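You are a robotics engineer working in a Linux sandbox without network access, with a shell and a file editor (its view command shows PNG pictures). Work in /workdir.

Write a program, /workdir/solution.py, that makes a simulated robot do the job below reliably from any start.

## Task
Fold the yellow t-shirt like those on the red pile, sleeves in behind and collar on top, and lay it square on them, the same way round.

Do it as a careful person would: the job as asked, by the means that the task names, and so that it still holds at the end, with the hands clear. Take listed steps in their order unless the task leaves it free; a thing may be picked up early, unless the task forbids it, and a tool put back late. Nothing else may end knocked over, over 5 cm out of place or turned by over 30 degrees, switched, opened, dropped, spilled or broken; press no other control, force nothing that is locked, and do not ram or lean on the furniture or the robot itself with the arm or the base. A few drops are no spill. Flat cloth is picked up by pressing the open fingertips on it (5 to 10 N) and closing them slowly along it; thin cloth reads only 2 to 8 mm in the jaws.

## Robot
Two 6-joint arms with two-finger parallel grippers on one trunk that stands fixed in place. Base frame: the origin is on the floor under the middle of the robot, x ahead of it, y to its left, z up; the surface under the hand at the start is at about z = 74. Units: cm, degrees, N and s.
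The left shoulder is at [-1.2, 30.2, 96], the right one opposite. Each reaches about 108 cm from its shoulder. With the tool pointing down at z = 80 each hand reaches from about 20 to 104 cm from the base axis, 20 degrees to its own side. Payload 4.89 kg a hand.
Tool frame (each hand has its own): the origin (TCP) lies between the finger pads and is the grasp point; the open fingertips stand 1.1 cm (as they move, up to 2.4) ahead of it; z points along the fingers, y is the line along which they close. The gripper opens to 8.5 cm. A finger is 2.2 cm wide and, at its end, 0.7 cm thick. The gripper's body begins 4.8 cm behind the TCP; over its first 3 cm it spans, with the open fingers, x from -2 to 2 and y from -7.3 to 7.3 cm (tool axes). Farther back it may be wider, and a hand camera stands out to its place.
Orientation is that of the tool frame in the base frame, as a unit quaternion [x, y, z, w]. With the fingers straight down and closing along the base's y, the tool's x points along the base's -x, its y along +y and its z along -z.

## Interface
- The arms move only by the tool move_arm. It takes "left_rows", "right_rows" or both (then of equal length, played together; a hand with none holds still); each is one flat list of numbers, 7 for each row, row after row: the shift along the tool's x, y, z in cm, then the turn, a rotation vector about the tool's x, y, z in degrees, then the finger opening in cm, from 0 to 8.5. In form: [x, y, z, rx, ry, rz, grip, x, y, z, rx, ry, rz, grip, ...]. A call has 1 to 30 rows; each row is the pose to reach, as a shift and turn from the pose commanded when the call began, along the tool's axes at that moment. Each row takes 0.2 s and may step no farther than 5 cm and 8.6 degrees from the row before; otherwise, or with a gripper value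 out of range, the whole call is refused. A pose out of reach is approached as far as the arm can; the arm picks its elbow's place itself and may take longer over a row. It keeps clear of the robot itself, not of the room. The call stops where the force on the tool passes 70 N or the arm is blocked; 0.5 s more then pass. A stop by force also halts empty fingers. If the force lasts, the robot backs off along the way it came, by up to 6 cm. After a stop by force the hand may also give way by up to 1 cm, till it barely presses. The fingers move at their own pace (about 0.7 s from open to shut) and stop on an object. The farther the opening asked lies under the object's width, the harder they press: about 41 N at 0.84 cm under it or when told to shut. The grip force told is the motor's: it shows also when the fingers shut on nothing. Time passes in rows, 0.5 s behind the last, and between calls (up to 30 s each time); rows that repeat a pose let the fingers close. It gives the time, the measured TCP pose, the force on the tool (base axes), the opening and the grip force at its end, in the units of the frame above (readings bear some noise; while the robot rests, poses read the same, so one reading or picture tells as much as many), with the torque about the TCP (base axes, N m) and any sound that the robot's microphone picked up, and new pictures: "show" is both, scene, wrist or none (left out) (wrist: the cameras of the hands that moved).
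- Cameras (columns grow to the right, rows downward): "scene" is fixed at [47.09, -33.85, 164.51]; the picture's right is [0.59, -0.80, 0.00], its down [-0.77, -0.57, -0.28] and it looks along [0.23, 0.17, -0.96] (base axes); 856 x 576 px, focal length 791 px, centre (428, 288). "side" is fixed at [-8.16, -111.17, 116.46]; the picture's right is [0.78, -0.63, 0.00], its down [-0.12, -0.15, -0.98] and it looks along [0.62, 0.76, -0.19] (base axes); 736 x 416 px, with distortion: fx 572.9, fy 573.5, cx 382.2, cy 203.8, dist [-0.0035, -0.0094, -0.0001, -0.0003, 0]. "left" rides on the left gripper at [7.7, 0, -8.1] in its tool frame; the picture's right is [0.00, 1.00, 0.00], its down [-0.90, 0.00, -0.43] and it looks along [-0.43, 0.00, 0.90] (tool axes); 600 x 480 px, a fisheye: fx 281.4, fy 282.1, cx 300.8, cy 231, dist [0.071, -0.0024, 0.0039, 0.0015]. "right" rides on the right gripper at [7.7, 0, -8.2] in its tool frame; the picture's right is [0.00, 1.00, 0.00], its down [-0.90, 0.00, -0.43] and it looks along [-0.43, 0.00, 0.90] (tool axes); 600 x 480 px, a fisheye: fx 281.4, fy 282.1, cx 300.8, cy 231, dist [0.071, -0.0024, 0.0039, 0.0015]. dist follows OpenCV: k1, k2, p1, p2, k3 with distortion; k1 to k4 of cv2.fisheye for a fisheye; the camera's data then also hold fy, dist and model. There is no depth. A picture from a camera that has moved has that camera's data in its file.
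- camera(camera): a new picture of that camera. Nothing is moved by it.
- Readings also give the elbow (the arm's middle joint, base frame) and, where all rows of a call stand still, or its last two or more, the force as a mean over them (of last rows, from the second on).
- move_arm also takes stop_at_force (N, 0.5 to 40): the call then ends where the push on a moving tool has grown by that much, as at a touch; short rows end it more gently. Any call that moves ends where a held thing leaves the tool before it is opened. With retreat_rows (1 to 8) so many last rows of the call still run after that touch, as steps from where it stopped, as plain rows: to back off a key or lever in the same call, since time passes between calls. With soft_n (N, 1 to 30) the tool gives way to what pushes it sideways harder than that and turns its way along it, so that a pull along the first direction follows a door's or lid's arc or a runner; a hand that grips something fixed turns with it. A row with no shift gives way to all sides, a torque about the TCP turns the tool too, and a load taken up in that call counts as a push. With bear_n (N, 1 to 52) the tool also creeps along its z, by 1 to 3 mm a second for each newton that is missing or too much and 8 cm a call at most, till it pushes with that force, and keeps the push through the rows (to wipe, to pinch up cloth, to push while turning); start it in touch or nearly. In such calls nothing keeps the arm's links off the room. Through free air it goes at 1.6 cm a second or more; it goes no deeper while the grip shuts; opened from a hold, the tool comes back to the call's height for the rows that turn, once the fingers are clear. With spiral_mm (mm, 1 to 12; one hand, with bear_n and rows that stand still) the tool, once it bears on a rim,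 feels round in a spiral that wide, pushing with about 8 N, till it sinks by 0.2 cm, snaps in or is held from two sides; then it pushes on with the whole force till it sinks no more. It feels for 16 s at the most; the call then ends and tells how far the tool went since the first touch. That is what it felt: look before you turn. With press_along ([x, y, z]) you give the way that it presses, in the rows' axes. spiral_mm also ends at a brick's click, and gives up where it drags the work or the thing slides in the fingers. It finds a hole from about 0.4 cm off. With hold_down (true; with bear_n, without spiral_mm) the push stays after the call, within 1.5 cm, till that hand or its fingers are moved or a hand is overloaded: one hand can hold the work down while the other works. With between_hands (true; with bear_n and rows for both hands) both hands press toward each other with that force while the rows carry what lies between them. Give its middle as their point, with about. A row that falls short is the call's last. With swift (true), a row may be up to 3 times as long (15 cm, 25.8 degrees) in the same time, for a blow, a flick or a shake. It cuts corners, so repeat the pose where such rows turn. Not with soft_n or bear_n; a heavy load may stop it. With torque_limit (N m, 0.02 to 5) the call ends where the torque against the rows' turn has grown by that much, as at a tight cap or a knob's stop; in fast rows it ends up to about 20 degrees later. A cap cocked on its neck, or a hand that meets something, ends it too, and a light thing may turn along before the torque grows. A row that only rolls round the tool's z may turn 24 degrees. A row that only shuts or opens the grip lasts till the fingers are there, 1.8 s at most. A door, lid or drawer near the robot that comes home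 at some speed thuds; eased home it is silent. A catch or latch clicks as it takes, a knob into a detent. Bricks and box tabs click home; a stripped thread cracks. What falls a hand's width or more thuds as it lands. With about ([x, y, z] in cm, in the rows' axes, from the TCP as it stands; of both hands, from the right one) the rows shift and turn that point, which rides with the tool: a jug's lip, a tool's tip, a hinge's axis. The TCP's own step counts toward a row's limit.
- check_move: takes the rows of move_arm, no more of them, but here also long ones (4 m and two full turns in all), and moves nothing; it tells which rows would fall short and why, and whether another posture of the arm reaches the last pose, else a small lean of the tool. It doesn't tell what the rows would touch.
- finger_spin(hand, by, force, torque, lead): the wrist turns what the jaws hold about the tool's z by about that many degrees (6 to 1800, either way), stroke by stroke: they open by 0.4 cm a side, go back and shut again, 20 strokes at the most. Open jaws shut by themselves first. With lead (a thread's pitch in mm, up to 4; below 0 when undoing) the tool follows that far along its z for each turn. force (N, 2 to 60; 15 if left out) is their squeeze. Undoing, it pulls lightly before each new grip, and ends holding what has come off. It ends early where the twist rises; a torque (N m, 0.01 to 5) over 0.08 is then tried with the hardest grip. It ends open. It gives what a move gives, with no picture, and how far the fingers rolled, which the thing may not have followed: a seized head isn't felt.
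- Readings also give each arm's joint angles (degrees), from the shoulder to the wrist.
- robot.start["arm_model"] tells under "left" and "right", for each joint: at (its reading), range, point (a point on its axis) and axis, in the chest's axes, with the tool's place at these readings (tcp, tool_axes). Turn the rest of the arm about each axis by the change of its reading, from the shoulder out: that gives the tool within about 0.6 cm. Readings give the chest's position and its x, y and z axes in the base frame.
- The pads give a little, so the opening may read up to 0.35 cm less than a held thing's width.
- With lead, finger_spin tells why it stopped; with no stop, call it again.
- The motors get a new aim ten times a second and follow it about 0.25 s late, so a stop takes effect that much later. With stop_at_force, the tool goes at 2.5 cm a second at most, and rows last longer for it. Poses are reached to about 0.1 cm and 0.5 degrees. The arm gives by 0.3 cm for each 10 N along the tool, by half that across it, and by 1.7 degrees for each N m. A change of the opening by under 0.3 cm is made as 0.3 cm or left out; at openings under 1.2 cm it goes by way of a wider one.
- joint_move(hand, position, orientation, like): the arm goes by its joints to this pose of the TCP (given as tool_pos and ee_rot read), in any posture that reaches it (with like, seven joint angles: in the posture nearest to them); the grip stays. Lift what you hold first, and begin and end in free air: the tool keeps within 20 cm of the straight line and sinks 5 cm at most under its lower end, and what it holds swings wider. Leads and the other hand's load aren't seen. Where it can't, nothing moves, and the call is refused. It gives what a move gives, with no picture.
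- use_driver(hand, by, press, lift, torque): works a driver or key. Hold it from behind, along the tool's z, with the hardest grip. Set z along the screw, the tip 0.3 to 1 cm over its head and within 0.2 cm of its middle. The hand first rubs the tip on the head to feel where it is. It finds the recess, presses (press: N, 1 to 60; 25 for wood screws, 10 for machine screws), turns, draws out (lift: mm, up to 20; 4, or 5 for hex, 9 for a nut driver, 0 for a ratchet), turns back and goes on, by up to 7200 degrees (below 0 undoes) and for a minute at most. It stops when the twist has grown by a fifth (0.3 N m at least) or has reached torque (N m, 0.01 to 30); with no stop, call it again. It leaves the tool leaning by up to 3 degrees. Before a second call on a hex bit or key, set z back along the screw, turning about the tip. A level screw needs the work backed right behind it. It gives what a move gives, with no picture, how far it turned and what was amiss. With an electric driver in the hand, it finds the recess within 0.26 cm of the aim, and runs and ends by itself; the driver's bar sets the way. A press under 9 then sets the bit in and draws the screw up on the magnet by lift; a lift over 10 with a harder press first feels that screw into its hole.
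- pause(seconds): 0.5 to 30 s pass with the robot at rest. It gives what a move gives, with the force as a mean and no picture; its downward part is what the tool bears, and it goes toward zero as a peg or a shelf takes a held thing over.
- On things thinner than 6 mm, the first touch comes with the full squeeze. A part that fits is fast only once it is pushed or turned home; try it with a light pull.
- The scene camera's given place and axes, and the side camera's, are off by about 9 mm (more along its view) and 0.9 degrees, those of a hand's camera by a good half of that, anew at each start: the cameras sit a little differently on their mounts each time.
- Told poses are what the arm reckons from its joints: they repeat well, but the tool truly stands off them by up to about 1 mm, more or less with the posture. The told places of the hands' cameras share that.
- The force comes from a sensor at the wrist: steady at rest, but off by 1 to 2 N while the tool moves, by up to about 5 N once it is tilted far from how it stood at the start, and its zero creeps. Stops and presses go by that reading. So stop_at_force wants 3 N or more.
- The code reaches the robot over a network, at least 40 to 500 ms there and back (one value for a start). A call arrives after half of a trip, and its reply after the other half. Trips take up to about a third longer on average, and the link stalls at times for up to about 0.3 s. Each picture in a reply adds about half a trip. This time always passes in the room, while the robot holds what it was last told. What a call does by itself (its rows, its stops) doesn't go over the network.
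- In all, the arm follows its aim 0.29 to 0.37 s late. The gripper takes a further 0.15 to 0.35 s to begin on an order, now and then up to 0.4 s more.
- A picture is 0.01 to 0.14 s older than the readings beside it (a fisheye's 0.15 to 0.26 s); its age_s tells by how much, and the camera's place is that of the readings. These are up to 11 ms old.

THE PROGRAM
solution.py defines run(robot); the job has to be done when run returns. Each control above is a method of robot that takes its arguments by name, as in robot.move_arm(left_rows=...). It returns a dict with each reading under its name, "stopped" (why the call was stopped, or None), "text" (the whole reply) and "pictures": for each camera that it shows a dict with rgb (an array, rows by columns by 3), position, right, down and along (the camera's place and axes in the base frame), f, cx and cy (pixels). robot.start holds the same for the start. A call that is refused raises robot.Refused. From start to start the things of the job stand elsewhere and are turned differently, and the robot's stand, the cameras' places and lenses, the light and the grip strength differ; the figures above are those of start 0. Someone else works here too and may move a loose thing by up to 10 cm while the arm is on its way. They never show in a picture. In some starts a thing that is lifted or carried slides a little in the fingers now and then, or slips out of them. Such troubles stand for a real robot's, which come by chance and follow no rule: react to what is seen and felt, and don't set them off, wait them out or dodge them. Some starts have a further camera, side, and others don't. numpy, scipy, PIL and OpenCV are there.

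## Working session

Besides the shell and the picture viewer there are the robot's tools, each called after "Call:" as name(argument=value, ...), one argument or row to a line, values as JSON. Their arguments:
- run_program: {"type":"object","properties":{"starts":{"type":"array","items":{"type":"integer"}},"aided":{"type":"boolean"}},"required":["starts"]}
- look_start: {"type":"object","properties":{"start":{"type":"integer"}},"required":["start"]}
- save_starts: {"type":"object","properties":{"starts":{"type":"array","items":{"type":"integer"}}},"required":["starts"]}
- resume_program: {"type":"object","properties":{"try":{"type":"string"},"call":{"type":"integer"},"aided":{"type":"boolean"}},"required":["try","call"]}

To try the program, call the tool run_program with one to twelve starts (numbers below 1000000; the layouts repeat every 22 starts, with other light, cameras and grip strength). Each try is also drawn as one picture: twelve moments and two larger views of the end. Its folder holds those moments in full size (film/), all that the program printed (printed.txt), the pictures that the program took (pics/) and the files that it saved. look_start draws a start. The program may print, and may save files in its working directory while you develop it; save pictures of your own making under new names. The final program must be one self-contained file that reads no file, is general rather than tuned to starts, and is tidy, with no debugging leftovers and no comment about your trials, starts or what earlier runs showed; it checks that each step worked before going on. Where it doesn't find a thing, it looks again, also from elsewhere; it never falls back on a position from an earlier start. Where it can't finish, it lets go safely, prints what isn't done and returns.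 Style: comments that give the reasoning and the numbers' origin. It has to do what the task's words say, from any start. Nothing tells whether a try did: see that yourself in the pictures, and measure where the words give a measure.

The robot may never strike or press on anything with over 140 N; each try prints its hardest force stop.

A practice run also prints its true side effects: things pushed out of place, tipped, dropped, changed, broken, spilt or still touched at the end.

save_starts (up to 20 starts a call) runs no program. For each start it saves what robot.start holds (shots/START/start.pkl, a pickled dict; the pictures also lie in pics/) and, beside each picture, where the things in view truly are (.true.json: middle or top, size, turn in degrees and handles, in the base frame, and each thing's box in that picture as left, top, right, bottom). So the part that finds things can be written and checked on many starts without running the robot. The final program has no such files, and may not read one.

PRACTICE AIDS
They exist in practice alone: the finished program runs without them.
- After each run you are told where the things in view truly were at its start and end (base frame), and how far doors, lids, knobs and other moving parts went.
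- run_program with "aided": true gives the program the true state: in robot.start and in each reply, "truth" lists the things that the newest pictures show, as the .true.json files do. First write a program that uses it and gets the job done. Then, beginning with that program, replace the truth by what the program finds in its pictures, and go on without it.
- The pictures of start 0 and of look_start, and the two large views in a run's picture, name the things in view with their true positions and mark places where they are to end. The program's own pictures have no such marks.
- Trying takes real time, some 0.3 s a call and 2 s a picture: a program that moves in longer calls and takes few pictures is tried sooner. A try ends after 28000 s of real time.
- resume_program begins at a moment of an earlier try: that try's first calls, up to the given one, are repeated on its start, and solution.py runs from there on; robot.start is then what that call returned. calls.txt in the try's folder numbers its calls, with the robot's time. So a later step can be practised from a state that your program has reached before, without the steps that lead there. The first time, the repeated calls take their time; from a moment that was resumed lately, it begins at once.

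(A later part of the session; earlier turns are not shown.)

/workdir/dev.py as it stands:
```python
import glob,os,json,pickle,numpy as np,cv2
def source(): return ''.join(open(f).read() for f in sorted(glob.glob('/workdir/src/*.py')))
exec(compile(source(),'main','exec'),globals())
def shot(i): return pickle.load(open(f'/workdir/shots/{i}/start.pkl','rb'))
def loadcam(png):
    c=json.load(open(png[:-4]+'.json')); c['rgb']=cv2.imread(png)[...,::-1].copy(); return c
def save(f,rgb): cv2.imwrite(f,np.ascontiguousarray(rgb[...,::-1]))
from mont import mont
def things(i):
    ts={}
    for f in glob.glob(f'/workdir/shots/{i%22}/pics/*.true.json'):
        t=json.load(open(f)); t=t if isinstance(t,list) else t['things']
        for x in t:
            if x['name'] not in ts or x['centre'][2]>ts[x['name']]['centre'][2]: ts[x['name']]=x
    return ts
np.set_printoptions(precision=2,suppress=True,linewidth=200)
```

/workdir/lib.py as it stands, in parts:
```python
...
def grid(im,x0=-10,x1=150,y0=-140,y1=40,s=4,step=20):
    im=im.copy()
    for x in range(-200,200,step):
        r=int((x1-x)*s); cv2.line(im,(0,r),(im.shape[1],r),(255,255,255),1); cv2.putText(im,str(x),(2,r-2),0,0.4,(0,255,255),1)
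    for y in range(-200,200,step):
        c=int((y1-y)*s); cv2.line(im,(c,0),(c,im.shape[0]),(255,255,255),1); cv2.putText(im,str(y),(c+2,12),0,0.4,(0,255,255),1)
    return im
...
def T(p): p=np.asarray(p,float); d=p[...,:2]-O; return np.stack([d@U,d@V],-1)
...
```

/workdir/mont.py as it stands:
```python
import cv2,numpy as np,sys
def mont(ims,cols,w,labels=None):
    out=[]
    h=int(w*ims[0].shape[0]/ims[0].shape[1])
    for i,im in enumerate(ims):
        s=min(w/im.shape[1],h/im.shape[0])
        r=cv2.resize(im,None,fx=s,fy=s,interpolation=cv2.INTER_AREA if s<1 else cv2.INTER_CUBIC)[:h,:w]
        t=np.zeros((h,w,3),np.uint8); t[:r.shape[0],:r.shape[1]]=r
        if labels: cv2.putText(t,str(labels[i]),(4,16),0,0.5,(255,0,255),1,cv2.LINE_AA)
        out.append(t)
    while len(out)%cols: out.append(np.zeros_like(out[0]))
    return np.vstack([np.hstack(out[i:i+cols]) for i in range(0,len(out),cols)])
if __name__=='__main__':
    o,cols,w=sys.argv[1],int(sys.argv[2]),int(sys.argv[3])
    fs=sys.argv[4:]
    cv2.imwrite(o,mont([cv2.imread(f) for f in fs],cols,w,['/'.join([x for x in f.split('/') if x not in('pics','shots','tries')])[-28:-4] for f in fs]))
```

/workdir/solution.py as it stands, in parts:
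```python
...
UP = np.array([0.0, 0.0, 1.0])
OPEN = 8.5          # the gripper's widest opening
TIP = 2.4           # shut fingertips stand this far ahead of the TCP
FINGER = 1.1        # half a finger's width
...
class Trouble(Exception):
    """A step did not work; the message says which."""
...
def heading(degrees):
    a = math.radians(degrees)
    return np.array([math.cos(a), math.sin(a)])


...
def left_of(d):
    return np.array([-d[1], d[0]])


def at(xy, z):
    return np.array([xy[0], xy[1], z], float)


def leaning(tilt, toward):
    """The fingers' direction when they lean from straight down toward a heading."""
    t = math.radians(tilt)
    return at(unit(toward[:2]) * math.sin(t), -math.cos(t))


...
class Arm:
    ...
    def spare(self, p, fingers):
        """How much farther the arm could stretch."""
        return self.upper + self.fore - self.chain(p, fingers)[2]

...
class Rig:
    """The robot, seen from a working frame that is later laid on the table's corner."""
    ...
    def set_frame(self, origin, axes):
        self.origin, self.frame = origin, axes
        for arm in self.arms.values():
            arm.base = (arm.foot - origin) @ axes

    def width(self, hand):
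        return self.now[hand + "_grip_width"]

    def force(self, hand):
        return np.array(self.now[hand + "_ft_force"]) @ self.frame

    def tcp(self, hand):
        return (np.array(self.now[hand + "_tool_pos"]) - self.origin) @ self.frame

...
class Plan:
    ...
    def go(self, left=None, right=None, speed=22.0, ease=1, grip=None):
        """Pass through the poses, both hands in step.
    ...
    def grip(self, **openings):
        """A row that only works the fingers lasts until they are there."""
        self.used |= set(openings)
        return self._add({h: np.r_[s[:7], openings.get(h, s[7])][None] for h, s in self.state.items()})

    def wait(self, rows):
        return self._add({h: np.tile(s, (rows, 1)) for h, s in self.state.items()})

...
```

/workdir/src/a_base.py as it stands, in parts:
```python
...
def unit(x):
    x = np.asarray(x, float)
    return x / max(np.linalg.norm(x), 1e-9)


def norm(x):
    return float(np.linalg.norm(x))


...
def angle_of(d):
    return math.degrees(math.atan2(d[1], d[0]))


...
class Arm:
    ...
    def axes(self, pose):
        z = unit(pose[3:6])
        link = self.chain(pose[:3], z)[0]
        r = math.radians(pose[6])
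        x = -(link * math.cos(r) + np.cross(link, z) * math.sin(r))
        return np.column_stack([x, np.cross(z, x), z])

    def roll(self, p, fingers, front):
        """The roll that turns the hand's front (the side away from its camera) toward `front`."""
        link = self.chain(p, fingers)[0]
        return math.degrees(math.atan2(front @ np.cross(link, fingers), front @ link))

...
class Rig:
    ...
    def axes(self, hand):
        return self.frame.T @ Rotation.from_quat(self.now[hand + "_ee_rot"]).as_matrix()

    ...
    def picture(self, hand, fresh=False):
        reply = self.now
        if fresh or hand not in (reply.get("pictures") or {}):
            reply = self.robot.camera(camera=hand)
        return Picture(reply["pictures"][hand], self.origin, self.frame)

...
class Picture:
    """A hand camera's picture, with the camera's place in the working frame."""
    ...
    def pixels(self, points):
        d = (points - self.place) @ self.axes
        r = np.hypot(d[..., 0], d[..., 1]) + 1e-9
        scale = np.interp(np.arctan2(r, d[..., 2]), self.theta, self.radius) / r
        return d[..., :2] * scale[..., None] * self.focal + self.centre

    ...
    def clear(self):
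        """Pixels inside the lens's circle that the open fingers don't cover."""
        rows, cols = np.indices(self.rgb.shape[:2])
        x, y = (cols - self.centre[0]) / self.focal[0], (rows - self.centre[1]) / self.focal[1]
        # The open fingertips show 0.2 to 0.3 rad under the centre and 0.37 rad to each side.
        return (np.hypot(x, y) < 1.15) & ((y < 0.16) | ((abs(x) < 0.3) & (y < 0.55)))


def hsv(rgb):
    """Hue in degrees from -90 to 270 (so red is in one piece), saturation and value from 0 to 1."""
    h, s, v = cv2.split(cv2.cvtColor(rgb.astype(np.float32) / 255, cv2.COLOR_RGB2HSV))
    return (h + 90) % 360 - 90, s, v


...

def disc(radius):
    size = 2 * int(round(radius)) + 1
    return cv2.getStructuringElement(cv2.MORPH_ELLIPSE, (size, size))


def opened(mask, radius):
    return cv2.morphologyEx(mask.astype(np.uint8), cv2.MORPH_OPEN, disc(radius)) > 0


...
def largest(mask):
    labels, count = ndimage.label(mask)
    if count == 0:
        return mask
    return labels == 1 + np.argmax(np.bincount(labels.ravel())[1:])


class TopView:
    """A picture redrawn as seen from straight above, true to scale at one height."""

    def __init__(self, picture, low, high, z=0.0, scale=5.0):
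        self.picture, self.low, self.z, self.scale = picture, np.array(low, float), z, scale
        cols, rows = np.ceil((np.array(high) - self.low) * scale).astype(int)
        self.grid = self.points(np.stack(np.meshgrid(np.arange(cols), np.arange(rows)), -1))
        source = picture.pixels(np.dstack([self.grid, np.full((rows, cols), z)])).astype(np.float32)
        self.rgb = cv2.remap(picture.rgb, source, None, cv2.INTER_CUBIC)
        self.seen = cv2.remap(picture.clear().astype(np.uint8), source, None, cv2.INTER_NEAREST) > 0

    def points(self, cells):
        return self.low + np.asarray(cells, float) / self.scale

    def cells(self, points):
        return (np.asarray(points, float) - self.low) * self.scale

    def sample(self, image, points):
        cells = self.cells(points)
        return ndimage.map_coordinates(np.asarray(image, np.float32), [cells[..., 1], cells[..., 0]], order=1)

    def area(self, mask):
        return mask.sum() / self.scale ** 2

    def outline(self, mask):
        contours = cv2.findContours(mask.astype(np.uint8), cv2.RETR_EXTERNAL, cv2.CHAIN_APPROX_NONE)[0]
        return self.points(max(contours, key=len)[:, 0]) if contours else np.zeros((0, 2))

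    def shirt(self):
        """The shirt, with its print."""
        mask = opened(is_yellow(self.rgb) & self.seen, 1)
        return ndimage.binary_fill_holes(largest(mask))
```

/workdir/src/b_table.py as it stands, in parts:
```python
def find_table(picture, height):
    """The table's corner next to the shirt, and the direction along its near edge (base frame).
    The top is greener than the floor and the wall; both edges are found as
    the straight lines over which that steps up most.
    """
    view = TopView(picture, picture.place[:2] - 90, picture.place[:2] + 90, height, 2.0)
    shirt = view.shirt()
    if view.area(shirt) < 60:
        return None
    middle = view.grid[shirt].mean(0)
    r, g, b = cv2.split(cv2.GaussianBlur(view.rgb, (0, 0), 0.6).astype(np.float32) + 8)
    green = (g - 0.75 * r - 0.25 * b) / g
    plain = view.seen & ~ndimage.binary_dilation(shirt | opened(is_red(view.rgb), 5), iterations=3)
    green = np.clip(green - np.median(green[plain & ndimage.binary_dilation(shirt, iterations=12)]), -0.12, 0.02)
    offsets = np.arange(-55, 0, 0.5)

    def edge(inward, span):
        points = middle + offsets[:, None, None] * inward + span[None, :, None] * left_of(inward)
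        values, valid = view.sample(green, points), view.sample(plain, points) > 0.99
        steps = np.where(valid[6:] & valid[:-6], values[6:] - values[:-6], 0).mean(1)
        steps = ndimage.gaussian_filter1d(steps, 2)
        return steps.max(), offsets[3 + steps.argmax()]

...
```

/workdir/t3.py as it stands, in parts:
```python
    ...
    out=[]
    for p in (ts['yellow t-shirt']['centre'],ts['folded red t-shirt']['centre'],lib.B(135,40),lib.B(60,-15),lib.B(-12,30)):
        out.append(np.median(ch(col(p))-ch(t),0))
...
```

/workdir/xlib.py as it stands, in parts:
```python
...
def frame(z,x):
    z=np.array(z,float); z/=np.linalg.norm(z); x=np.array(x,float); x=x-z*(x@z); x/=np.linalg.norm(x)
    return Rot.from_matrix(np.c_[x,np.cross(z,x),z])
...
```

```bash
cd /workdir && python3 - <<'E'
s=open('src/a_base.py').read()
a=s.index('def hsv(rgb):'); b=s.index('def disc(radius):')
s=s[:a]+s[b:]
a=s.index('class TopView:')
s=s[:a]+'''class TopView:
    """A picture redrawn as seen from straight above, true to scale at one height.

    Colours are told by log(red/green) and log(blue/green), less the table's,
    which takes out shade and the camera's cast. The shirt then reads
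    (0.3, -0.8), the pile (0.8, 0), wood (0.3, -0.2) and the wall (0.1, 0.05).
    """

    def __init__(self, picture, low, high, z=0.0, scale=5.0):
        self.picture, self.low, self.z, self.scale = picture, np.array(low, float), z, scale
        cols, rows = np.ceil((np.array(high) - self.low) * scale).astype(int)
        self.grid = self.points(np.stack(np.meshgrid(np.arange(cols), np.arange(rows)), -1))
        source = picture.pixels(np.dstack([self.grid, np.full((rows, cols), z)])).astype(np.float32)
        self.rgb = cv2.remap(picture.rgb, source, None, cv2.INTER_CUBIC)
        self.seen = cv2.remap(picture.clear().astype(np.uint8), source, None, cv2.INTER_NEAREST) > 0
        r, g, b = cv2.split(np.log(cv2.GaussianBlur(self.rgb.astype(np.float32), (0, 0), 0.8) + 2))
        self.redness, self.blueness = r - g, b - g
        coloured = opened(self.seen & ((self.redness > 0.5) | (self.blueness < -0.65)), scale / 2)
        table = self.seen & (self.redness < 0.1) & (self.blueness > -0.35)
        table &= ndimage.distance_transform_edt(~coloured) < 10 * scale
        if table.any():
            self.redness -= np.median(self.redness[table])
            self.blueness -= np.median(self.blueness[table])

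    def points(self, cells):
        return self.low + np.asarray(cells, float) / self.scale

    def cells(self, points):
        return (np.asarray(points, float) - self.low) * self.scale

    def sample(self, image, points):
        cells = self.cells(points)
        return ndimage.map_coordinates(np.asarray(image, np.float32), [cells[..., 1], cells[..., 0]], order=1)

    def area(self, mask):
        return mask.sum() / self.scale ** 2

    def outline(self, mask):
        contours = cv2.findContours(mask.astype(np.uint8), cv2.RETR_EXTERNAL, cv2.CHAIN_APPROX_NONE)[0]
        return self.points(max(contours, key=len)[:, 0]) if contours else np.zeros((0, 2))

    def yellow(self):
        return self.seen & (self.blueness < -0.42) & (self.redness < 0.62)

    def red(self):
        return self.seen & (self.redness > 0.45) & (self.blueness > -0.3)

    def shirt(self):
        """The shirt, with its print."""
        return ndimage.binary_fill_holes(largest(opened(self.yellow(), 1)))

    def pile(self):
        """The largest patch of plain red; a checked pattern doesn't outlast the opening."""
        return largest(opened(self.red(), 1.5 * self.scale))
'''
open('src/a_base.py','w').write(s)
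s=open('src/b_table.py').read()
a=s.index('    r, g, b = cv2.split'); b=s.index('    offsets = np.arange')
s=s[:a]+'''    plain = view.seen & ~ndimage.binary_dilation(shirt | view.pile(), iterations=3)
    green = np.clip(-0.75 * view.redness - 0.25 * view.blueness, -0.12, 0.02)
'''+s[b:]
open('src/b_table.py','w').write(s)
E
cat > t4.py <<'E'
from dev import *
import lib,time
from scipy.optimize import least_squares
def feats(P,centre):
    v=TopView(P,centre-65,centre+65,76,4.0)
    g=cv2.cvtColor(v.rgb,cv2.COLOR_RGB2GRAY)
    m=ndimage.binary_erosion(v.seen,iterations=6).astype(np.uint8)
    k,d=cv2.SIFT_create(1500,contrastThreshold=0.008).detectAndCompute(g,m)
    pts=np.c_[v.points([x.pt for x in k]),np.full(len(k),76.)]
    return pts,d,(pts-P.place)/np.linalg.norm(pts-P.place,axis=1)[:,None]
def gaps(pa,ra,pb,rb):
    n=np.cross(ra,rb); return ((pb-pa)*n).sum(-1)/np.linalg.norm(n,axis=-1)
for i in range(12):
    c=loadcam(f'runs/006_start{i}/pics/001_right.png'); P=Picture(c,np.zeros(3),np.eye(3))
    t=find_table(P,74); print(i,lib.T(t[0]),angle_of(t[1]))
    if i in(9,11): continue
    Ps=[Picture(loadcam(f),np.zeros(3),np.eye(3)) for f in sorted(glob.glob(f'runs/006_start{i}/pics/00[1-5]_right.png'))]
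    t0=time.time()
    F=[feats(P,np.array([70,-55.])) for P in Ps]
    M=[]
    for a in range(len(Ps)):
        for b in range(a):
            near=(np.linalg.norm(F[a][0][:,None]-F[b][0][None],axis=2)<8)
            ms=cv2.BFMatcher().knnMatch(F[a][1],F[b][1],2,near.astype(np.uint8))
            ms=[(m[0].queryIdx,m[0].trainIdx) for m in ms if len(m)==2 and m[0].distance<0.65*m[1].distance and m[0].distance<250]
            if ms:
                ia,ib=np.array(ms).T; M.append((a,b,F[a][2][ia],F[b][2][ib]))
    def fix(P,x,r): 
        return P.place+P.axes@x[:3], r@P.axes@Rotation.from_rotvec(x[3:],degrees=True).as_matrix().T@P.axes.T
    def res(x): return np.concatenate([gaps(*fix(Ps[a],x,ra),*fix(Ps[b],x,rb)) for a,b,ra,rb in M]+[x*0.1/0.4])
    x=least_squares(res,np.zeros(6),loss='soft_l1',f_scale=.3).x
    x=least_squares(res,x,loss='cauchy',f_scale=.1).x
    print('   ',[(a,b,len(r)) for a,b,r,_ in M],x,'%.2f %.2f'%(np.median(abs(res(0*x))),np.median(abs(res(x)))),'%.1fs'%(time.time()-t0))
    tr=np.array(things(i)['folded red t-shirt']['centre'][:2])
    for xx in(0*x,x):
        o=[]
        for P in Ps[:2]:
            import copy; Q=copy.copy(P); Q.place=P.place+P.axes@xx[:3]; Q.axes=P.axes@Rotation.from_rotvec(xx[3:],degrees=True).as_matrix()
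            v=TopView(Q,tr-25,tr+25,77.5,5); o.append(lib.T(v.grid[v.pile()].mean(0))-lib.T(tr))
        print('      ',*o)
E
python3 t4.py
```

```text
0 [ 0.94 -1.83] -135.67221261694914
    [(1, 0, 7), (2, 0, 46), (2, 1, 5), (3, 0, 2), (3, 2, 1)] [ 2.39 -1.48 -0.05 -1.07 -2.33 -1.33] 0.40 0.24 0.9s
       [ 0.63 -0.57] [0.09 0.24]
       [ 1.5  -0.52] [ 0.77 -0.35]
1 [ 2.18 -1.14] -136.21181512933578
    [(1, 0, 14), (2, 0, 38), (2, 1, 6), (3, 0, 18), (3, 1, 3), (3, 2, 7)] [ 0.75 -0.31 -0.1  -0.63  0.1  -0.38] 1.14 0.34 0.9s
       [ 0.66 -0.85] [0.08 0.6 ]
       [-0.02 -0.23] [-0.04 -0.13]
2 [-2.91  0.1 ] -136.05720206119202
    [(1, 0, 7), (2, 0, 53), (2, 1, 2), (3, 0, 5), (3, 1, 2), (3, 2, 1)] [-1.53 -0.3  -0.1   0.08  0.85 -0.06] 0.43 0.18 0.9s
       [-0.8  -0.26] [-0.3  -0.58]
       [-0.34 -0.66] [0.09 0.43]
3 [ 1.91 -1.56] -135.11012039510527
    [(1, 0, 4), (2, 0, 63), (2, 1, 5), (3, 0, 6), (3, 1, 4), (3, 2, 4)] [-0.27 -0.49 -0.11 -0.63 -0.21 -0.3 ] 0.42 0.15 0.8s
       [-0.59 -0.78] [ 0.38 -0.14]
       [ 0.05 -0.41] [0.45 0.36]
4 [ 1.62 -1.38] -135.02381622641047
    [(1, 0, 4), (2, 0, 61), (2, 1, 5), (3, 0, 3), (3, 1, 3), (3, 2, 1)] [ 2.12 -0.14 -0.06  0.21 -2.56 -0.64] 0.41 0.16 0.9s
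       [-0.86 -0.36] [ 0.04 -0.4 ]
       [ 0.62 -0.65] [ 0.35 -0.72]
5 [ 2.75 -2.12] -134.97424091881902
    [(1, 0, 7), (2, 0, 46), (2, 1, 7), (3, 0, 7), (3, 1, 1), (3, 2, 5)] [-0.09 -0.28 -0.09 -0.54  0.23  0.51] 0.42 0.13 0.7s
       [ 0.2  -0.41] [ 0.19 -0.01]
       [-0.18 -0.22] [ 0.13 -0.18]
6 [ 1.72 -1.39] -135.69227701718086
    [(1, 0, 12), (2, 0, 56), (2, 1, 5), (3, 0, 4), (3, 1, 3)] [ 0.17 -0.38 -0.1  -0.57 -0.1  -2.16] 0.68 0.16 0.8s
       [-0.76 -1.51] [ 0.53 -0.44]
       [-0.3  -0.39] [0.51 0.06]
7 [ 2.35 -1.92] -134.99856746290462
    [(1, 0, 5), (2, 0, 39), (2, 1, 1), (3, 0, 10), (3, 1, 3), (3, 2, 4)] [ 0.08  0.05  0.02 -0.61  0.55 -0.22] 0.77 0.13 0.8s
       [ 0.57 -0.61] [0.51 0.7 ]
       [-0.1   0.34] [0.04 0.32]
8 [ 2.64 -1.16] -135.11227340918114
    [(1, 0, 4), (2, 0, 59), (3, 0, 5), (3, 1, 3), (3, 2, 1)] [ 0.34 -0.05 -0.02  0.18 -0.3  -0.02] 0.25 0.15 0.8s
       [-0.51 -0.56] [0.09 0.08]
       [-0.46 -0.86] [ 0.27 -0.06]
9 [-2.58  3.7 ] -135.201336067789
10 [ 2.53 -0.75] -136.05859197860136
    [(1, 0, 7), (2, 0, 52), (2, 1, 9), (3, 0, 12), (3, 1, 1), (3, 2, 1)] [-0.02 -0.58 -0.11 -0.64  0.03 -0.22] 0.30 0.09 0.7s
       [-0.53 -0.9 ] [ 0.12 -0.17]
       [-0.49 -0.65] [ 0.27 -0.12]
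11 [ 2.39 -1.93] -135.71526256009972
```

```bash
cd /workdir && cat > src/c_tips.py <<'E'


def resample(outline, step=0.25):
    """A closed outline as evenly spaced, lightly smoothed points, anticlockwise."""
    if cv2.contourArea(outline.astype(np.float32), True) < 0:
        outline = outline[::-1]
    ring = ndimage.gaussian_filter1d(outline, 1.0, axis=0, mode="wrap")
    ring = np.vstack([ring, ring[:1]])
    run = np.r_[0, np.cumsum(np.linalg.norm(np.diff(ring, axis=0), axis=1))]
    marks = np.arange(0, run[-1], step)
    return np.column_stack([np.interp(marks, run, ring[:, k]) for k in (0, 1)])


class Tip:
    """A corner of the outline: its place, the way it points, and how far it turns (degrees)."""

    def __init__(self, place, out, turn):
        self.place, self.out, self.turn = place, out, turn


def find_tips(outline, span=3.0, least=50):
    ring = resample(outline)
    count = int(span / 0.25)
    before, after = ring - np.roll(ring, count, 0), np.roll(ring, -count, 0) - ring
    turn = np.degrees(np.arctan2(before[:, 0] * after[:, 1] - before[:, 1] * after[:, 0], (before * after).sum(1)))
    peaks = (turn == ndimage.maximum_filter1d(turn, 2 * count + 1, mode="wrap")) & (turn > least)
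    return [Tip(ring[i], unit(unit(before[i]) - unit(after[i])), turn[i]) for i in np.flatnonzero(peaks)]


def tip_height(tip, view, other):
    """How high a tip stands: where, along the ray to it, the other view has the shirt's edge too."""
    heights = np.arange(-1.0, 9.0, 0.25)
    eye, other_eye = view.picture.place, other.picture.place
    points = tip.place + np.outer((heights - view.z) / (eye[2] - view.z), eye[:2] - tip.place)
    there = other_eye[:2] + (points - other_eye[:2]) * ((other_eye[2] - other.z) / (other_eye[2] - heights))[:, None]
    rivals = [t.place for t in find_tips(other.outline(other.shirt()), least=35) if t.out @ tip.out > 0.6]
    if not rivals:
        return 9.0
    misses = np.linalg.norm(there[:, None] - np.array(rivals), axis=2).min(1)
    return heights[misses.argmin()] if misses.min() < 1.5 else 9.0
E
cat > t5.py <<'E'
from dev import *
import lib
ims=[]
for i in (0,1,2,3,4,5,6,7,8,10):
    Ps=[Picture(loadcam(f),np.zeros(3),np.eye(3)) for f in sorted(glob.glob(f'runs/006_start{i}/pics/00[1-5]_right.png'))]
    t=things(i)['yellow t-shirt']; c=np.array(t['centre'][:2])
    A=TopView(Ps[2],c-22,c+22,74.5,7); B=TopView(Ps[0],c-22,c+22,74.5,7); C=TopView(Ps[1],c-22,c+22,74.5,7)
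    im=A.rgb.copy()
    for V,col in((B,(255,0,0)),(C,(0,0,255))): cv2.polylines(im,[V.cells(V.outline(V.shirt())).astype(np.int32)],True,col,1)
    for tp in find_tips(A.outline(A.shirt())):
        p=A.cells(tp.place).astype(int); cv2.line(im,tuple(p),tuple((p+tp.out*15).astype(int)),(255,255,255),1)
        cv2.putText(im,'%d %.0f %.0f'%(tp.turn,tip_height(tp,A,B)-74 if 0 else 0,0),tuple(p),0,0.35,(0,0,0),1)
    cv2.circle(im,tuple(A.cells(t['own_corners'][3][:2]).astype(int)),3,(255,0,255),1)
    ims.append(im[...,::-1])
cv2.imwrite('v/a.png',mont(ims,5,330))
E
python3 t5.py
```

```text
(no output)
```

View /workdir/v/a.png

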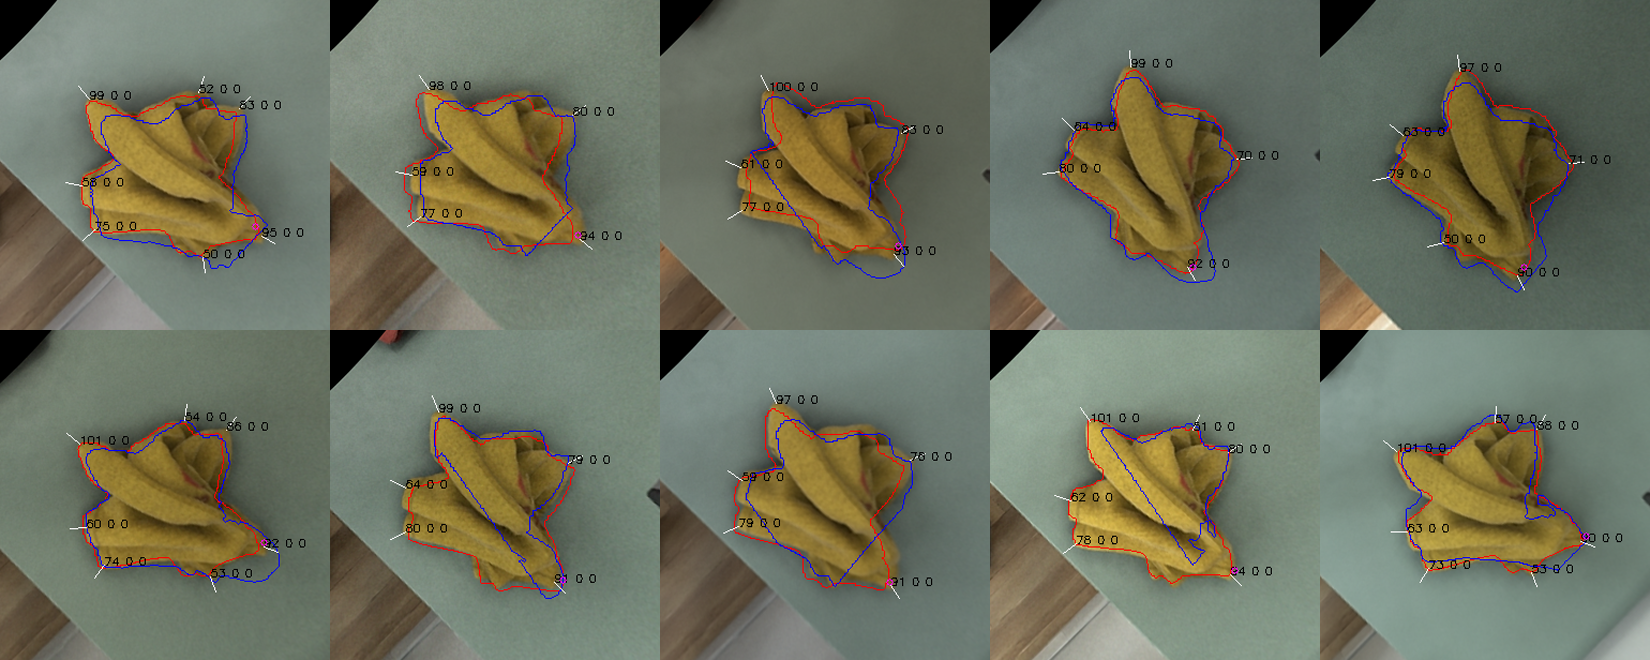

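```bash
cd /workdir && python3 - <<'E'
s=open('src/c_tips.py').read()
s=s[:s.index('def tip_height')]
s+='''def triangulate(first, second, point):
    """The height of what the first picture shows at a point of the table: where both pictures agree."""
    patch = np.dstack([*np.meshgrid(*[np.arange(-1.6, 1.7, 0.1)] * 2), np.zeros((33, 33))])
    images = [cv2.GaussianBlur(p.rgb.astype(np.float32), (0, 0), 1.0) for p in (first, second)]
    best = (np.inf, None)
    for z in np.arange(-0.5, 9.0, 0.2):
        centre = at(point, 0) + (first.place - at(point, 0)) * z / first.place[2]
        a, b = (cv2.remap(image, p.pixels(centre + patch).astype(np.float32), None, cv2.INTER_LINEAR)
                for image, p in zip(images, (first, second)))
        cost = (a - b).var((0, 1)).sum()
        if cost < best[0]:
            best = (cost, centre)
    return best[1]
'''
open('src/c_tips.py','w').write(s)
E
cat > src/d_hands.py <<'E'


# ---------------------------------------------------------------- handling cloth

class Hands:
    """Looking at the table and pinching cloth on it, in the table's frame.

    x runs along the near edge from the corner by the wall, y into the table,
    z up from its top. A hand is placed by its shut fingertips.
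    """

    PRESS = 0.38      # the arm gives 0.3 cm per 10 N: about 5 N with open fingers, 12 N shut
    HOLDING = 0.12    # empty jaws read under 0.05 cm, two layers of the shirt 0.2 or more

    def __init__(self, robot):
        self.rig = Rig(robot)
        self.arms = self.rig.arms

    def pose(self, hand, xy, z, front, tilt=0):
        """The fingertips' lowest point at (xy, z), the jaws closing across `front`.

        Where the arm is too short, the hand leans away from the shoulder in the
        plane of `front`, so that both fingertips stay level.
        """
        arm, front = self.arms[hand], unit(front)
        toward = front if front @ (np.asarray(xy) - arm.base[:2]) > 0 else -front
        options = []
        for t in range(tilt, 62, 2):
            fingers = leaning(t, toward)
            p = at(xy, z + FINGER * math.sin(math.radians(t))) - TIP * fingers
            options.append((min(arm.spare(p, fingers), 1.5), -t, p, fingers))
        _, _, p, fingers = max(options, key=lambda o: o[:2])
        return arm.pose(p, fingers, front)

    def front_for(self, hand, xy, direction):
        """Of the two ways round, the one with the wrist's roll nearer to the middle of its range."""
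        return min((direction, -direction), key=lambda f: abs(self.pose(hand, xy, 0, f)[6]))

    def tips(self, hand):
        return self.rig.tcp(hand) + TIP * self.rig.axes(hand)[:, 2]

    def holds(self, hand):
        return self.rig.grip[hand] == 0 and self.rig.width(hand) > self.HOLDING

    def run(self, plan, look=False, **options):
        held = [h for h in self.arms if self.holds(h)]
        stopped = plan.run(look, **options)
        note(self.rig, stopped)  # DEV
        for hand in held:
            if self.rig.grip[hand] == 0 and not self.holds(hand):
                raise Trouble(f"the shirt slipped from the {hand} hand")
        if stopped and "stop_at_force" not in options:
            raise Trouble(stopped)
        return stopped

    def park_left(self):
        """Off the table, and farther from the wall than the forearm reaches."""
        return self.pose("left", (42, -26), 26, heading(90), 20)

    def overhead(self, centre=(34, 24)):
        """From 50 cm up the camera sees 60 cm between the picture's top and the fingers."""
        return self.pose("right", np.add(centre, (3, 0)), 50, heading(90))

    def view(self, hand="right", z=0.3):
        view = TopView(self.rig.picture(hand), (-4, -8), (100, 62), z)
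        show(view)  # DEV
        return view

    def hover(self, hand, xy, front, z=14.0, aside=0.0):
        """A pose from which the camera looks down on xy."""
        return self.pose(hand, xy + 2.0 * front + aside * left_of(front), z, front)

    def close_tip(self, hand, tip):
        """The tip nearest to one that was seen from afar, in the hand's newest picture."""
        view = TopView(self.rig.picture(hand), tip.place - 14, tip.place + 14, 0.0, 8.0)
        show(view)  # DEV
        inside = ndimage.binary_erosion(view.seen, iterations=4)
        tips = [t for t in find_tips(view.outline(view.shirt()), least=35)
                if t.out @ tip.out > 0.4 and view.sample(inside, t.place[None])[0] > 0.9]
        if not tips:
            raise Trouble("a corner of the shirt is no longer where it was")
        return max(tips, key=lambda t: (t.place - tip.place) @ tip.out - 0.5 * norm(t.place - tip.place))

    def pinch(self, opening=4.0, lift=2.0, **spots):
        """Press the open fingertips on the cloth and shut them along it; spots are (xy, front)."""
        def poses(z):
            return {h: self.pose(h, xy, z, front) for h, (xy, front) in spots.items()}

        plan = self.rig.plan().go(**poses(3.0), grip=opening).go(**poses(-self.PRESS), speed=7).wait(1)
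        self.run(plan.grip(**{h: 0.0 for h in spots}))
        missed = [h for h in spots if not self.holds(h)]
        if missed:
            self.run(self.rig.plan().go(**poses(lift), speed=10))
            raise Trouble(f"the {missed[0]} hand caught no cloth")
E
cat > src/e_spread.py <<'E'


class Folder(Hands):

    def survey(self):
        rig = self.rig
        self.run(rig.plan().go(right=rig.right.pose([60, -45, 130], front=heading(-45))).wait(1), look=True)
        found = find_table(rig.picture("right"), 74)
        if not found:
            raise Trouble("no table")
        corner, along = found
        rig.set_frame(at(corner, 74), np.column_stack([at(along, 0), at(left_of(along), 0), UP]))

    def pick_corner(self, view):
        """Pinch the sharpest tip that lies flat: a raised one is a fold's end, not a corner."""
        rig = self.rig
        tips = sorted(find_tips(view.outline(view.shirt())), key=lambda t: -t.turn)[:3]
        found = []
        for tip in tips:
            front = self.front_for("right", tip.place, tip.out)
            plan = rig.plan().go(right=self.hover("right", tip.place + 3 * tip.out, front, 18, 4), left=self.park_left())
            self.run(plan.wait(2), look=True)
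            first, near = rig.picture("right"), self.close_tip("right", tip)
            plan = rig.plan().go(right=self.hover("right", tip.place + 3 * tip.out, front, 18, -4))
            self.run(plan.wait(2), look=True)
            place = triangulate(first, rig.picture("right"), near.place)
            log("tip", tip.place, tip.turn, place, near.out)  # DEV
            found.append((place[2], place[:2], near.out))
            if place[2] < 1.8:
                break
        _, place, out = min(found, key=lambda f: f[0])
        front = self.front_for("right", place, out)
        self.run(rig.plan().go(right=self.pose("right", place - out, 12, front), grip=4.0))
        self.pinch(right=(place - out, front))

    def trail(self):
        """Hang the shirt from the right hand and draw it out over the table, its lowest corner trailing."""
        rig = self.rig
        here = self.tips("right")[:2]
        way = unit([36, 44])
        start = np.array([27.0, 5.0])
        front = heading(150)
        plan = rig.plan().go(right=[self.pose("right", here, 12, -rig.axes("right")[:2, 0]),
                                    self.pose("right", (here + start) / 2 + (4, 4), 40, front),
                                    self.pose("right", start + 2 * way, 63, front)], ease=5)
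        self.run(plan.wait(1))
        plan = rig.plan().go(right=[self.pose("right", start + 8 * way, 52, front),
                                    self.pose("right", start + 34 * way, 28, heading(110)),
                                    self.pose("right", start + 55 * way, 14, heading(90))],
                             left=[self.park_left(), self.pose("left", start + (4, -14), 28, heading(90)),
                                   self.pose("left", start + (4, -2), 24, heading(90))], ease=3)
        self.run(plan.wait(1), look=True)
        view = self.view("left")
        tips = find_tips(view.outline(view.shirt()), least=35)
        if not tips:
            raise Trouble("the trailing corner wasn't seen")
        tip = min(tips, key=lambda t: t.place @ way)
        length = norm(self.tips("right") - at(tip.place, 0))
        log("trail", tip.place, tip.out, tip.turn, length)  # DEV
        return tip, length

    def third_corner(self, tip, length):
        rig = self.rig
        front = heading(np.clip(angle_of(-tip.out), 65, 115))
        self.pinch(left=(tip.place - 1.1 * tip.out, front))
        way = heading(80)
        drag = left_of(way)

        def both(x, z):
            left = np.array([x, 1.0])
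            return self.pose("left", left, z, heading(90), 20), self.pose("right", left + (length - 1) * way, z, heading(100))

        poses = [both(34, 22), both(37, 42)]
        self.run(rig.plan().go(*zip(*poses), ease=4).wait(1))
        poses = [both(31, 32), both(16, 14)]
        self.run(rig.plan().go(*zip(*poses), ease=3).grip(right=OPEN).go(right=self.pose("right", (46, 24), 34, heading(90)), ease=2).wait(1), look=True)
        view = self.view("right")
        tips = find_tips(view.outline(view.shirt()), least=35)
        tip = min(tips, key=lambda t: t.place @ drag)
        log("third", tip.place, tip.out, tip.turn)  # DEV
        return tip

    def side_pair(self, tip, sign):
        rig = self.rig
        front = self.front_for("right", tip.place, tip.out)
        self.pinch(right=(tip.place - 1.1 * tip.out, front))

        def both(x, z, gap=36.0, skew=10.0):
            left = np.array([x, 3.0])
            right = left + (sign * skew, math.sqrt(gap ** 2 - skew ** 2))
            return self.pose("left", left, z, heading(90), 20), self.pose("right", right, z, front_of)

        front_of = heading(angle_of(front) - 70)
        x0 = 30 - sign * 16
        poses = [both(24, 22, 34, 10 * sign), both(x0, 56, 36, 0)]
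        self.run(rig.plan().go(*zip(*poses), ease=5).wait(2), look=True)
        poses = [both(x0 + sign * 4, 42, 36, 4), both(x0 + sign * 20, 18), both(x0 + sign * 32, 3)]
        self.run(rig.plan().go(*zip(*poses), ease=3), look=True)
        plan = rig.plan().grip(left=4.0, right=4.0).go(*both(x0 + sign * 33, 12))
        self.run(plan.go(left=self.park_left(), right=self.overhead(), grip=OPEN, ease=2).wait(1), look=True)
        self.view()
E
cat > devhooks.py <<'E'
import os, time, re
_t0=time.time(); _log=open('log.txt','a'); _n=[0]
np.set_printoptions(precision=1,suppress=True,linewidth=200)
START=int((re.search(r'start(\d+)',os.getcwd()) or [0,0])[1])
def log(*a): print(*a,file=_log,flush=True)
def note(rig,stopped):
    o=['t%.1f rt%d'%(rig.now['time_s'],time.time()-_t0)]
    for h in rig.arms:
        z=rig.axes(h)[:,2]
        o+=[h[0],rig.tcp(h)+TIP*z,'tilt%d roll%d w%.2f'%(math.degrees(math.acos(min(1,-z[2]))),rig.pose(h)[6],rig.width(h)),'F',rig.force(h)]
    log(*o,stopped or '')
    for t in rig.now.get('truth') or []:
        if 'yellow' in t['name']: log('   truth',*((np.array(t['own_corners']+[t['neck']])-rig.origin)@rig.frame),t['lies_open'],t['top_z'])
    if len(rig.origin) and rig.origin[2]: np.savez('frame.npz',o=rig.origin,f=rig.frame)
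def show(view,marks=(),lines=()):
    im=view.rgb.copy(); im[~view.seen]=im[~view.seen]//2
    for x in range(-10,110,10):
        for y in range(-10,70,10): cv2.circle(im,tuple(view.cells((x,y)).astype(int)),1,(255,255,255),-1)
    for m in marks: cv2.circle(im,tuple(view.cells(m).astype(int)),3,(255,0,255),1)
    for l in lines: cv2.polylines(im,[view.cells(l).astype(np.int32)],True,(0,0,255),1)
    _n[0]+=1; cv2.imwrite('top%02d.png'%_n[0],im[::-1,:,::-1])
E
cat > exp.py <<'E'
def run(robot):
    f=Folder(robot)
    try:
        f.survey()
        f.pick_corner(f.view())
        tip,length=f.trail()
        tip=f.third_corner(tip,length)
        f.side_pair(tip,1 if START<22 else -1)
    except Trouble as e:
        print(e); log(e)
E
cat > mk.sh <<'E'
cat src/*.py devhooks.py ${1:-exp.py} > solution.py; python3 -m py_compile solution.py; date
E
cat > fake.py <<'E'
"""kinematic dry run: replays rows, no pictures"""
from dev import *
class Fake:
    Refused=RuntimeError
    def __init__(s,i=0):
        s.start=shot(i); s.now={k:v for k,v in s.start.items()}; s.t=0; s.rig=None
    def move_arm(s,**a):
        now=dict(s.now); n=0
        for h in('left','right'):
            if h+'_rows' in a:
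                rows=np.array(a[h+'_rows']).reshape(-1,7); n=len(rows); assert n<=30
                p=np.array(now[h+'_tool_pos']); R=Rotation.from_quat(now[h+'_ee_rot'])
                P=p+R.apply(rows[:,:3]); Q=R*Rotation.from_rotvec(rows[:,3:6],degrees=True)
                if s.rig:
                    rg=s.rig; sp=min(rg.arms[h].spare((x-rg.origin)@rg.frame,q.as_matrix()[:,2]@rg.frame) for x,q in zip(P,Q))
                    if sp<0.5: print('   !! reach',h,round(sp,1))
                now[h+'_tool_pos']=list(P[-1]); now[h+'_ee_rot']=list(Q[-1].as_quat()); now[h+'_grip_width']=max(rows[-1,6],0.3)
        s.t+=n*0.2+0.7; now['time_s']=s.t; now['stopped']=None; s.now=now; return now
E
sh mk.sh
```

```text
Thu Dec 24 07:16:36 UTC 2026
```

Call:
run_program(
  starts=[0,23,12],
  aided=true,
)

```text
start 0: the program ran to its end; ended at 72 s after 16 calls; force stops 0; side effects: tee is still touched; picture: runs/007_start0/film.png
truly, at the start (base frame, cm): yellow t-shirt middle [69.9, -32.2, 76.6], its own corners (two of the hem, then the upper outer ends) [[64.9, -28.9, 74.6], [70.3, -28.5, 74.2], [67.7, -34.9, 74.1], [82.0, -24.0, 74.7]], the middle of its top edge [75.3, -33.4, 74.2], 20% lying open; folded red t-shirt middle [45.0, -61.6, 77.1], turned -137.0 degrees; folded red t-shirt middle [44.9, -63.0, 75.0], turned -140.0 degrees
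truly, at the end (base frame, cm): yellow t-shirt middle [88.6, -24.2, 107.7], its own corners (two of the hem, then the upper outer ends) [[97.7, -33.8, 124.8], [74.6, -11.4, 124.6], [75.4, -14.0, 91.4], [102.1, -34.4, 93.6]], the middle of its top edge [91.4, -26.0, 88.4], 11% lying open
stopped in row 22 (left hand): the arm was blocked; the commanded pose is now the measured one

start 23: the program ran to its end; ended at 81 s after 16 calls; force stops 0; side effects: none; picture: runs/007_start23/film.png
truly, at the start (base frame, cm): yellow t-shirt middle [67.7, -35.4, 76.6], its own corners (two of the hem, then the upper outer ends) [[62.4, -32.6, 74.6], [67.7, -31.7, 74.2], [65.7, -38.3, 74.1], [78.8, -26.0, 74.7]], the middle of its top edge [73.2, -36.1, 74.2], 20% lying open; folded red t-shirt middle [38.8, -66.1, 77.1], turned -128.0 degrees; folded red t-shirt middle [39.7, -67.2, 75.0], turned -130.0 degrees
truly, at the end (base frame, cm): yellow t-shirt middle [83.9, -32.8, 75.0], its own corners (two of the hem, then the upper outer ends) [[57.9, -21.9, 74.1], [79.6, -28.7, 74.9], [110.1, -32.5, 74.6], [73.5, -45.8, 74.1]], the middle of its top edge [92.9, -45.1, 74.2], 56% lying open; table caddy leaflet middle [104.6, -73.4, 87.3], turned -135.0 degrees

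start 12: the program ran to its end; ended at 70 s after 16 calls; force stops 0; side effects: none; picture: runs/007_start12/film.png
truly, at the start (base frame, cm): yellow t-shirt middle [66.1, -39.2, 76.6], its own corners (two of the hem, then the upper outer ends) [[60.1, -39.3, 74.6], [64.3, -35.9, 74.2], [65.7, -42.7, 74.1], [71.3, -25.6, 74.7]], the middle of its top edge [71.2, -37.1, 74.2], 20% lying open; folded red t-shirt middle [50.7, -80.0, 77.1], turned -130.0 degrees; folded red t-shirt middle [51.5, -81.2, 75.0], turned -132.0 degrees
truly, at the end (base frame, cm): yellow t-shirt middle [69.3, -44.6, 74.8], its own corners (two of the hem, then the upper outer ends) [[58.2, -20.6, 72.9], [48.3, -36.5, 74.2], [64.2, -71.2, 74.9], [88.0, -30.2, 74.2]], the middle of its top edge [82.1, -57.1, 74.2], 72% lying open
```

```bash
cd /workdir; cat runs/007_start12/log.txt | cut -c1-230; tail -4 runs/007_start0/log.txt | cut -c1-230; cat runs/007_start12/calls.txt | cut -c1-100; python3 - <<'E'
from dev import *
ims=[];lab=[]
for s in (0,23,12):
    fs=sorted(glob.glob(f'runs/007_start{s}/top*.png'))
    fs=[f for f in fs if cv2.imread(f).shape[1]>400][1:]
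    for k in range(3):
        ims.append(cv2.imread(fs[k]) if k<len(fs) else np.zeros((350,520,3),np.uint8)); lab.append(str(s))
cv2.imwrite('v/a.png',mont(ims,3,520,lab))
E
```

```text
t2.6 rt3 l [ 47.   -5.7 108.2] tilt0 roll37 w8.53 F [0.1 0.4 0.3] r [ 60.  -45.  127.6] tilt0 roll-27 w8.53 F [-0.5  0.1 -0.9] 
   truth [ 60.1 -39.3  74.6] [ 64.3 -35.9  74.2] [ 65.7 -42.7  74.1] [ 71.3 -25.6  74.7] [ 71.2 -37.1  74.2] 0.2 82.0
t5.8 rt9 l [ 42.  -26.   26.4] tilt20 roll8 w8.53 F [0.6 0.1 0.5] r [48.7 30.4 18.1] tilt0 roll-71 w8.53 F [-0.1 -0.8 -1. ] 
   truth [39.5 13.1  0.6] [34.2 13.6  0.2] [37.9 19.4  0.1] [21.9 11.2  0.7] [30.1 19.3  0.2] 0.2 82.0
t7.4 rt12 l [ 42.  -26.   26.4] tilt20 roll8 w8.53 F [ 0.3 -0.1  0.5] r [53.3 23.9 18. ] tilt0 roll-68 w8.53 F [-0.4  0.1 -0.6] 
   truth [39.5 13.1  0.6] [34.2 13.6  0.2] [37.9 19.4  0.1] [21.9 11.2  0.7] [30.1 19.3  0.2] 0.2 82.0
tip [47.  24.1] 100.6905283565856 [46.5 23.5  3.3] [0.8 0.6]
t13.0 rt19 l [ 42.  -26.   26.4] tilt20 roll8 w8.53 F [ 0.4 -0.2  0.5] r [18.9  4.8 18.1] tilt0 roll57 w8.53 F [ 0.3  0.6 -0.3] 
   truth [39.5 13.1  0.6] [34.2 13.6  0.2] [37.9 19.4  0.1] [21.9 11.2  0.7] [30.1 19.3  0.2] 0.2 82.0
t14.6 rt22 l [ 42.  -26.   26.4] tilt20 roll8 w8.53 F [ 0.2 -0.1  0.5] r [16.  12.1 18. ] tilt0 roll61 w8.53 F [ 0.6 -0.6 -1. ] 
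   truth [39.5 13.1  0.6] [34.2 13.6  0.2] [37.9 19.4  0.1] [21.9 11.2  0.7] [30.1 19.3  0.2] 0.2 82.0
tip [22.1 10.3] 83.00380978551699 [22.2 10.7  1.5] [-1.  -0.3]
t16.7 rt25 l [ 42.  -26.   26.4] tilt20 roll8 w8.53 F [ 0.3 -0.1  0.3] r [23.1 11.  12. ] tilt0 roll57 w4.00 F [-0.   0.4 -0.7] 
   truth [39.5 13.1  0.6] [34.2 13.6  0.2] [37.9 19.4  0.1] [21.9 11.2  0.7] [30.1 19.3  0.2] 0.2 82.0
t23.9 rt81 l [ 42.  -26.   26.4] tilt20 roll8 w8.53 F [ 0.4 -0.2  0.3] r [23.1 10.9  0.2] tilt0 roll57 w0.52 F [ 0.8 -3.5 13.1] 
   truth [39.5 13.1  0.6] [34.2 13.6  0.2] [37.9 19.4  0.1] [22.2 10.9  1.5] [30.1 19.3  0.2] 0.2 82.0
t28.8 rt123 l [ 42.  -26.   26.4] tilt20 roll8 w8.53 F [ 0.4 -0.6  0.6] r [28.4  6.3 62.5] tilt8 roll13 w0.31 F [ 0.  -0.3 -1.9] 
   truth [33.   4.3 24.3] [26.7  4.1  8. ] [32.6  8.1 12.3] [27.8  6.8 63.8] [23.7  7.3 37.3] 0.13 138.0
t33.8 rt160 l [31.2  3.  24. ] tilt1 roll-2 w8.53 F [ 0.  -0.4  0.1] r [61.7 47.6 14. ] tilt0 roll-3 w0.31 F [-0.4 -1.  -0.8] 
   truth [44.9 17.9  1.9] [30.   5.2  0.2] [39.1 14.6  0.5] [61.8 48.4 15.2] [47.8 37.8  0.2] 0.42 89.6
trail [30.1  5.4] [-0.7 -0.7] 78.17588325020319 54.57332483126781
t37.5 rt185 l [30.8  6.3  0.2] tilt0 roll-27 w0.23 F [ 1.8 -1.4  9.7] r [61.8 47.6 14. ] tilt0 roll-3 w0.31 F [-0.6 -0.6 -0.8] 
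   truth [44.7 17.9  1.8] [30.5  5.9  1. ] [39.  14.6  0.3] [61.9 48.3 15.2] [47.8 37.8  0.2] 0.41 89.6
t41.2 rt211 l [37.1  1.  41.8] tilt19 roll1 w0.23 F [0.6 0.3 0. ] r [46.3 53.7 42.3] tilt14 roll-4 w0.31 F [-0.1 -0.2 -1.8] 
   truth [38.3 21.4 19.7] [37.   0.2 42.4] [39.9 15.9  7.6] [46.2 54.2 43.6] [43.3 42.1 18. ] 0.17 118.1
t47.8 rt256 l [16.2  1.1 14.3] tilt20 roll-12 w0.23 F [0.6 0.1 0.4] r [45.9 24.1 34. ] tilt0 roll-22 w8.53 F [-0.5  0.2 -1.3] 
   truth [25.3 19.5  0.2] [16.1  0.4 14.9] [37.3 14.9  0.1] [24.  51.6  0.5] [30.  41.3  0.2] 0.42 90.5
third [37.7 13.6] [ 0.7 -0.7] 76.82454466481414
t56.2 rt302 l [16.2  1.1 14.3] tilt20 roll-12 w0.23 F [ 0.7 -0.3  0.3] r [36.7 14.4  0.2] tilt0 roll6 w0.39 F [-1.1 -1.5 10.9] 
   truth [25.4 19.1  0.2] [16.1  0.4 14.9] [36.8 14.5  0.1] [24.  51.6  0.6] [30.1 41.   0.2] 0.41 90.5
t60.8 rt340 l [17.   3.1 46.3] tilt29 roll-11 w0.23 F [0.8 1.3 0. ] r [20.4 38.3 44.5] tilt41 roll-65 w0.39 F [-1.2 -1.5 -1.8] 
   truth [21.9  0.1 18.8] [16.9  2.2 46.7] [20.5 38.3 44.3] [11.7 25.3  0.1] [21.1 42.6 19.6] 0.16 122.5
t65.0 rt371 l [45.9  3.   3.4] tilt19 roll8 w0.23 F [0.6 0.6 0.8] r [56.2 37.4  3.2] tilt0 roll-37 w0.39 F [-1.1 -1.4 -0.7] 
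   truth [27.8 -1.6 -1.1] [45.8  2.4  3.9] [56.3 37.3  3. ] [13.3 26.2  0.2] [36.4 41.2  0.2] 0.69 79.6
t69.8 rt388 l [ 41.8 -26.1  26.2] tilt20 roll8 w8.53 F [0.6 0.1 0.2] r [37.1 23.9 50.1] tilt0 roll-30 w8.53 F [-0.2 -0.1 -0.9] 
   truth [27.8 -1.6 -1.1] [46.   2.8  0.2] [59.  38.6  0.9] [13.3 26.2  0.2] [36.4 41.2  0.2] 0.72 77.2
   truth [27.4  5.9  0. ] [15.3 -0.2 13.9] [31.1 23.1  0.1] [19.3 33.5  0.1] [23.2 38.4  0.4] 0.32 90.0
t71.4 rt379 l [15.6  4.7 51.8] tilt34 roll-15 w0.31 F [-0.1 24.3  0.5] r [15.7 36.6 52. ] tilt42 roll7 w0.43 F [  2.5 -25.3  -1.8] stopped in row 22 (left hand): the arm was blocked; the commanded pose is now the measured one
   truth [15.2 36.6 50.8] [15.5  4.3 50.6] [16.7  9.1 17.3] [ 4.  39.7 21.2] [10.8 25.6 14.3] 0.13 128.5
stopped in row 22 (left hand): the arm was blocked; the commanded pose is now the measured one
1 2.6 s move_arm
2 5.8 s move_arm
3 7.4 s move_arm
4 13.0 s move_arm
5 14.6 s move_arm
6 16.7 s move_arm
7 23.9 s move_arm
8 28.8 s move_arm
9 33.8 s move_arm
10 37.5 s move_arm
11 41.2 s move_arm
12 47.8 s move_arm
13 56.2 s move_arm
14 60.8 s move_arm
15 65.0 s move_arm
16 69.8 s move_arm
```

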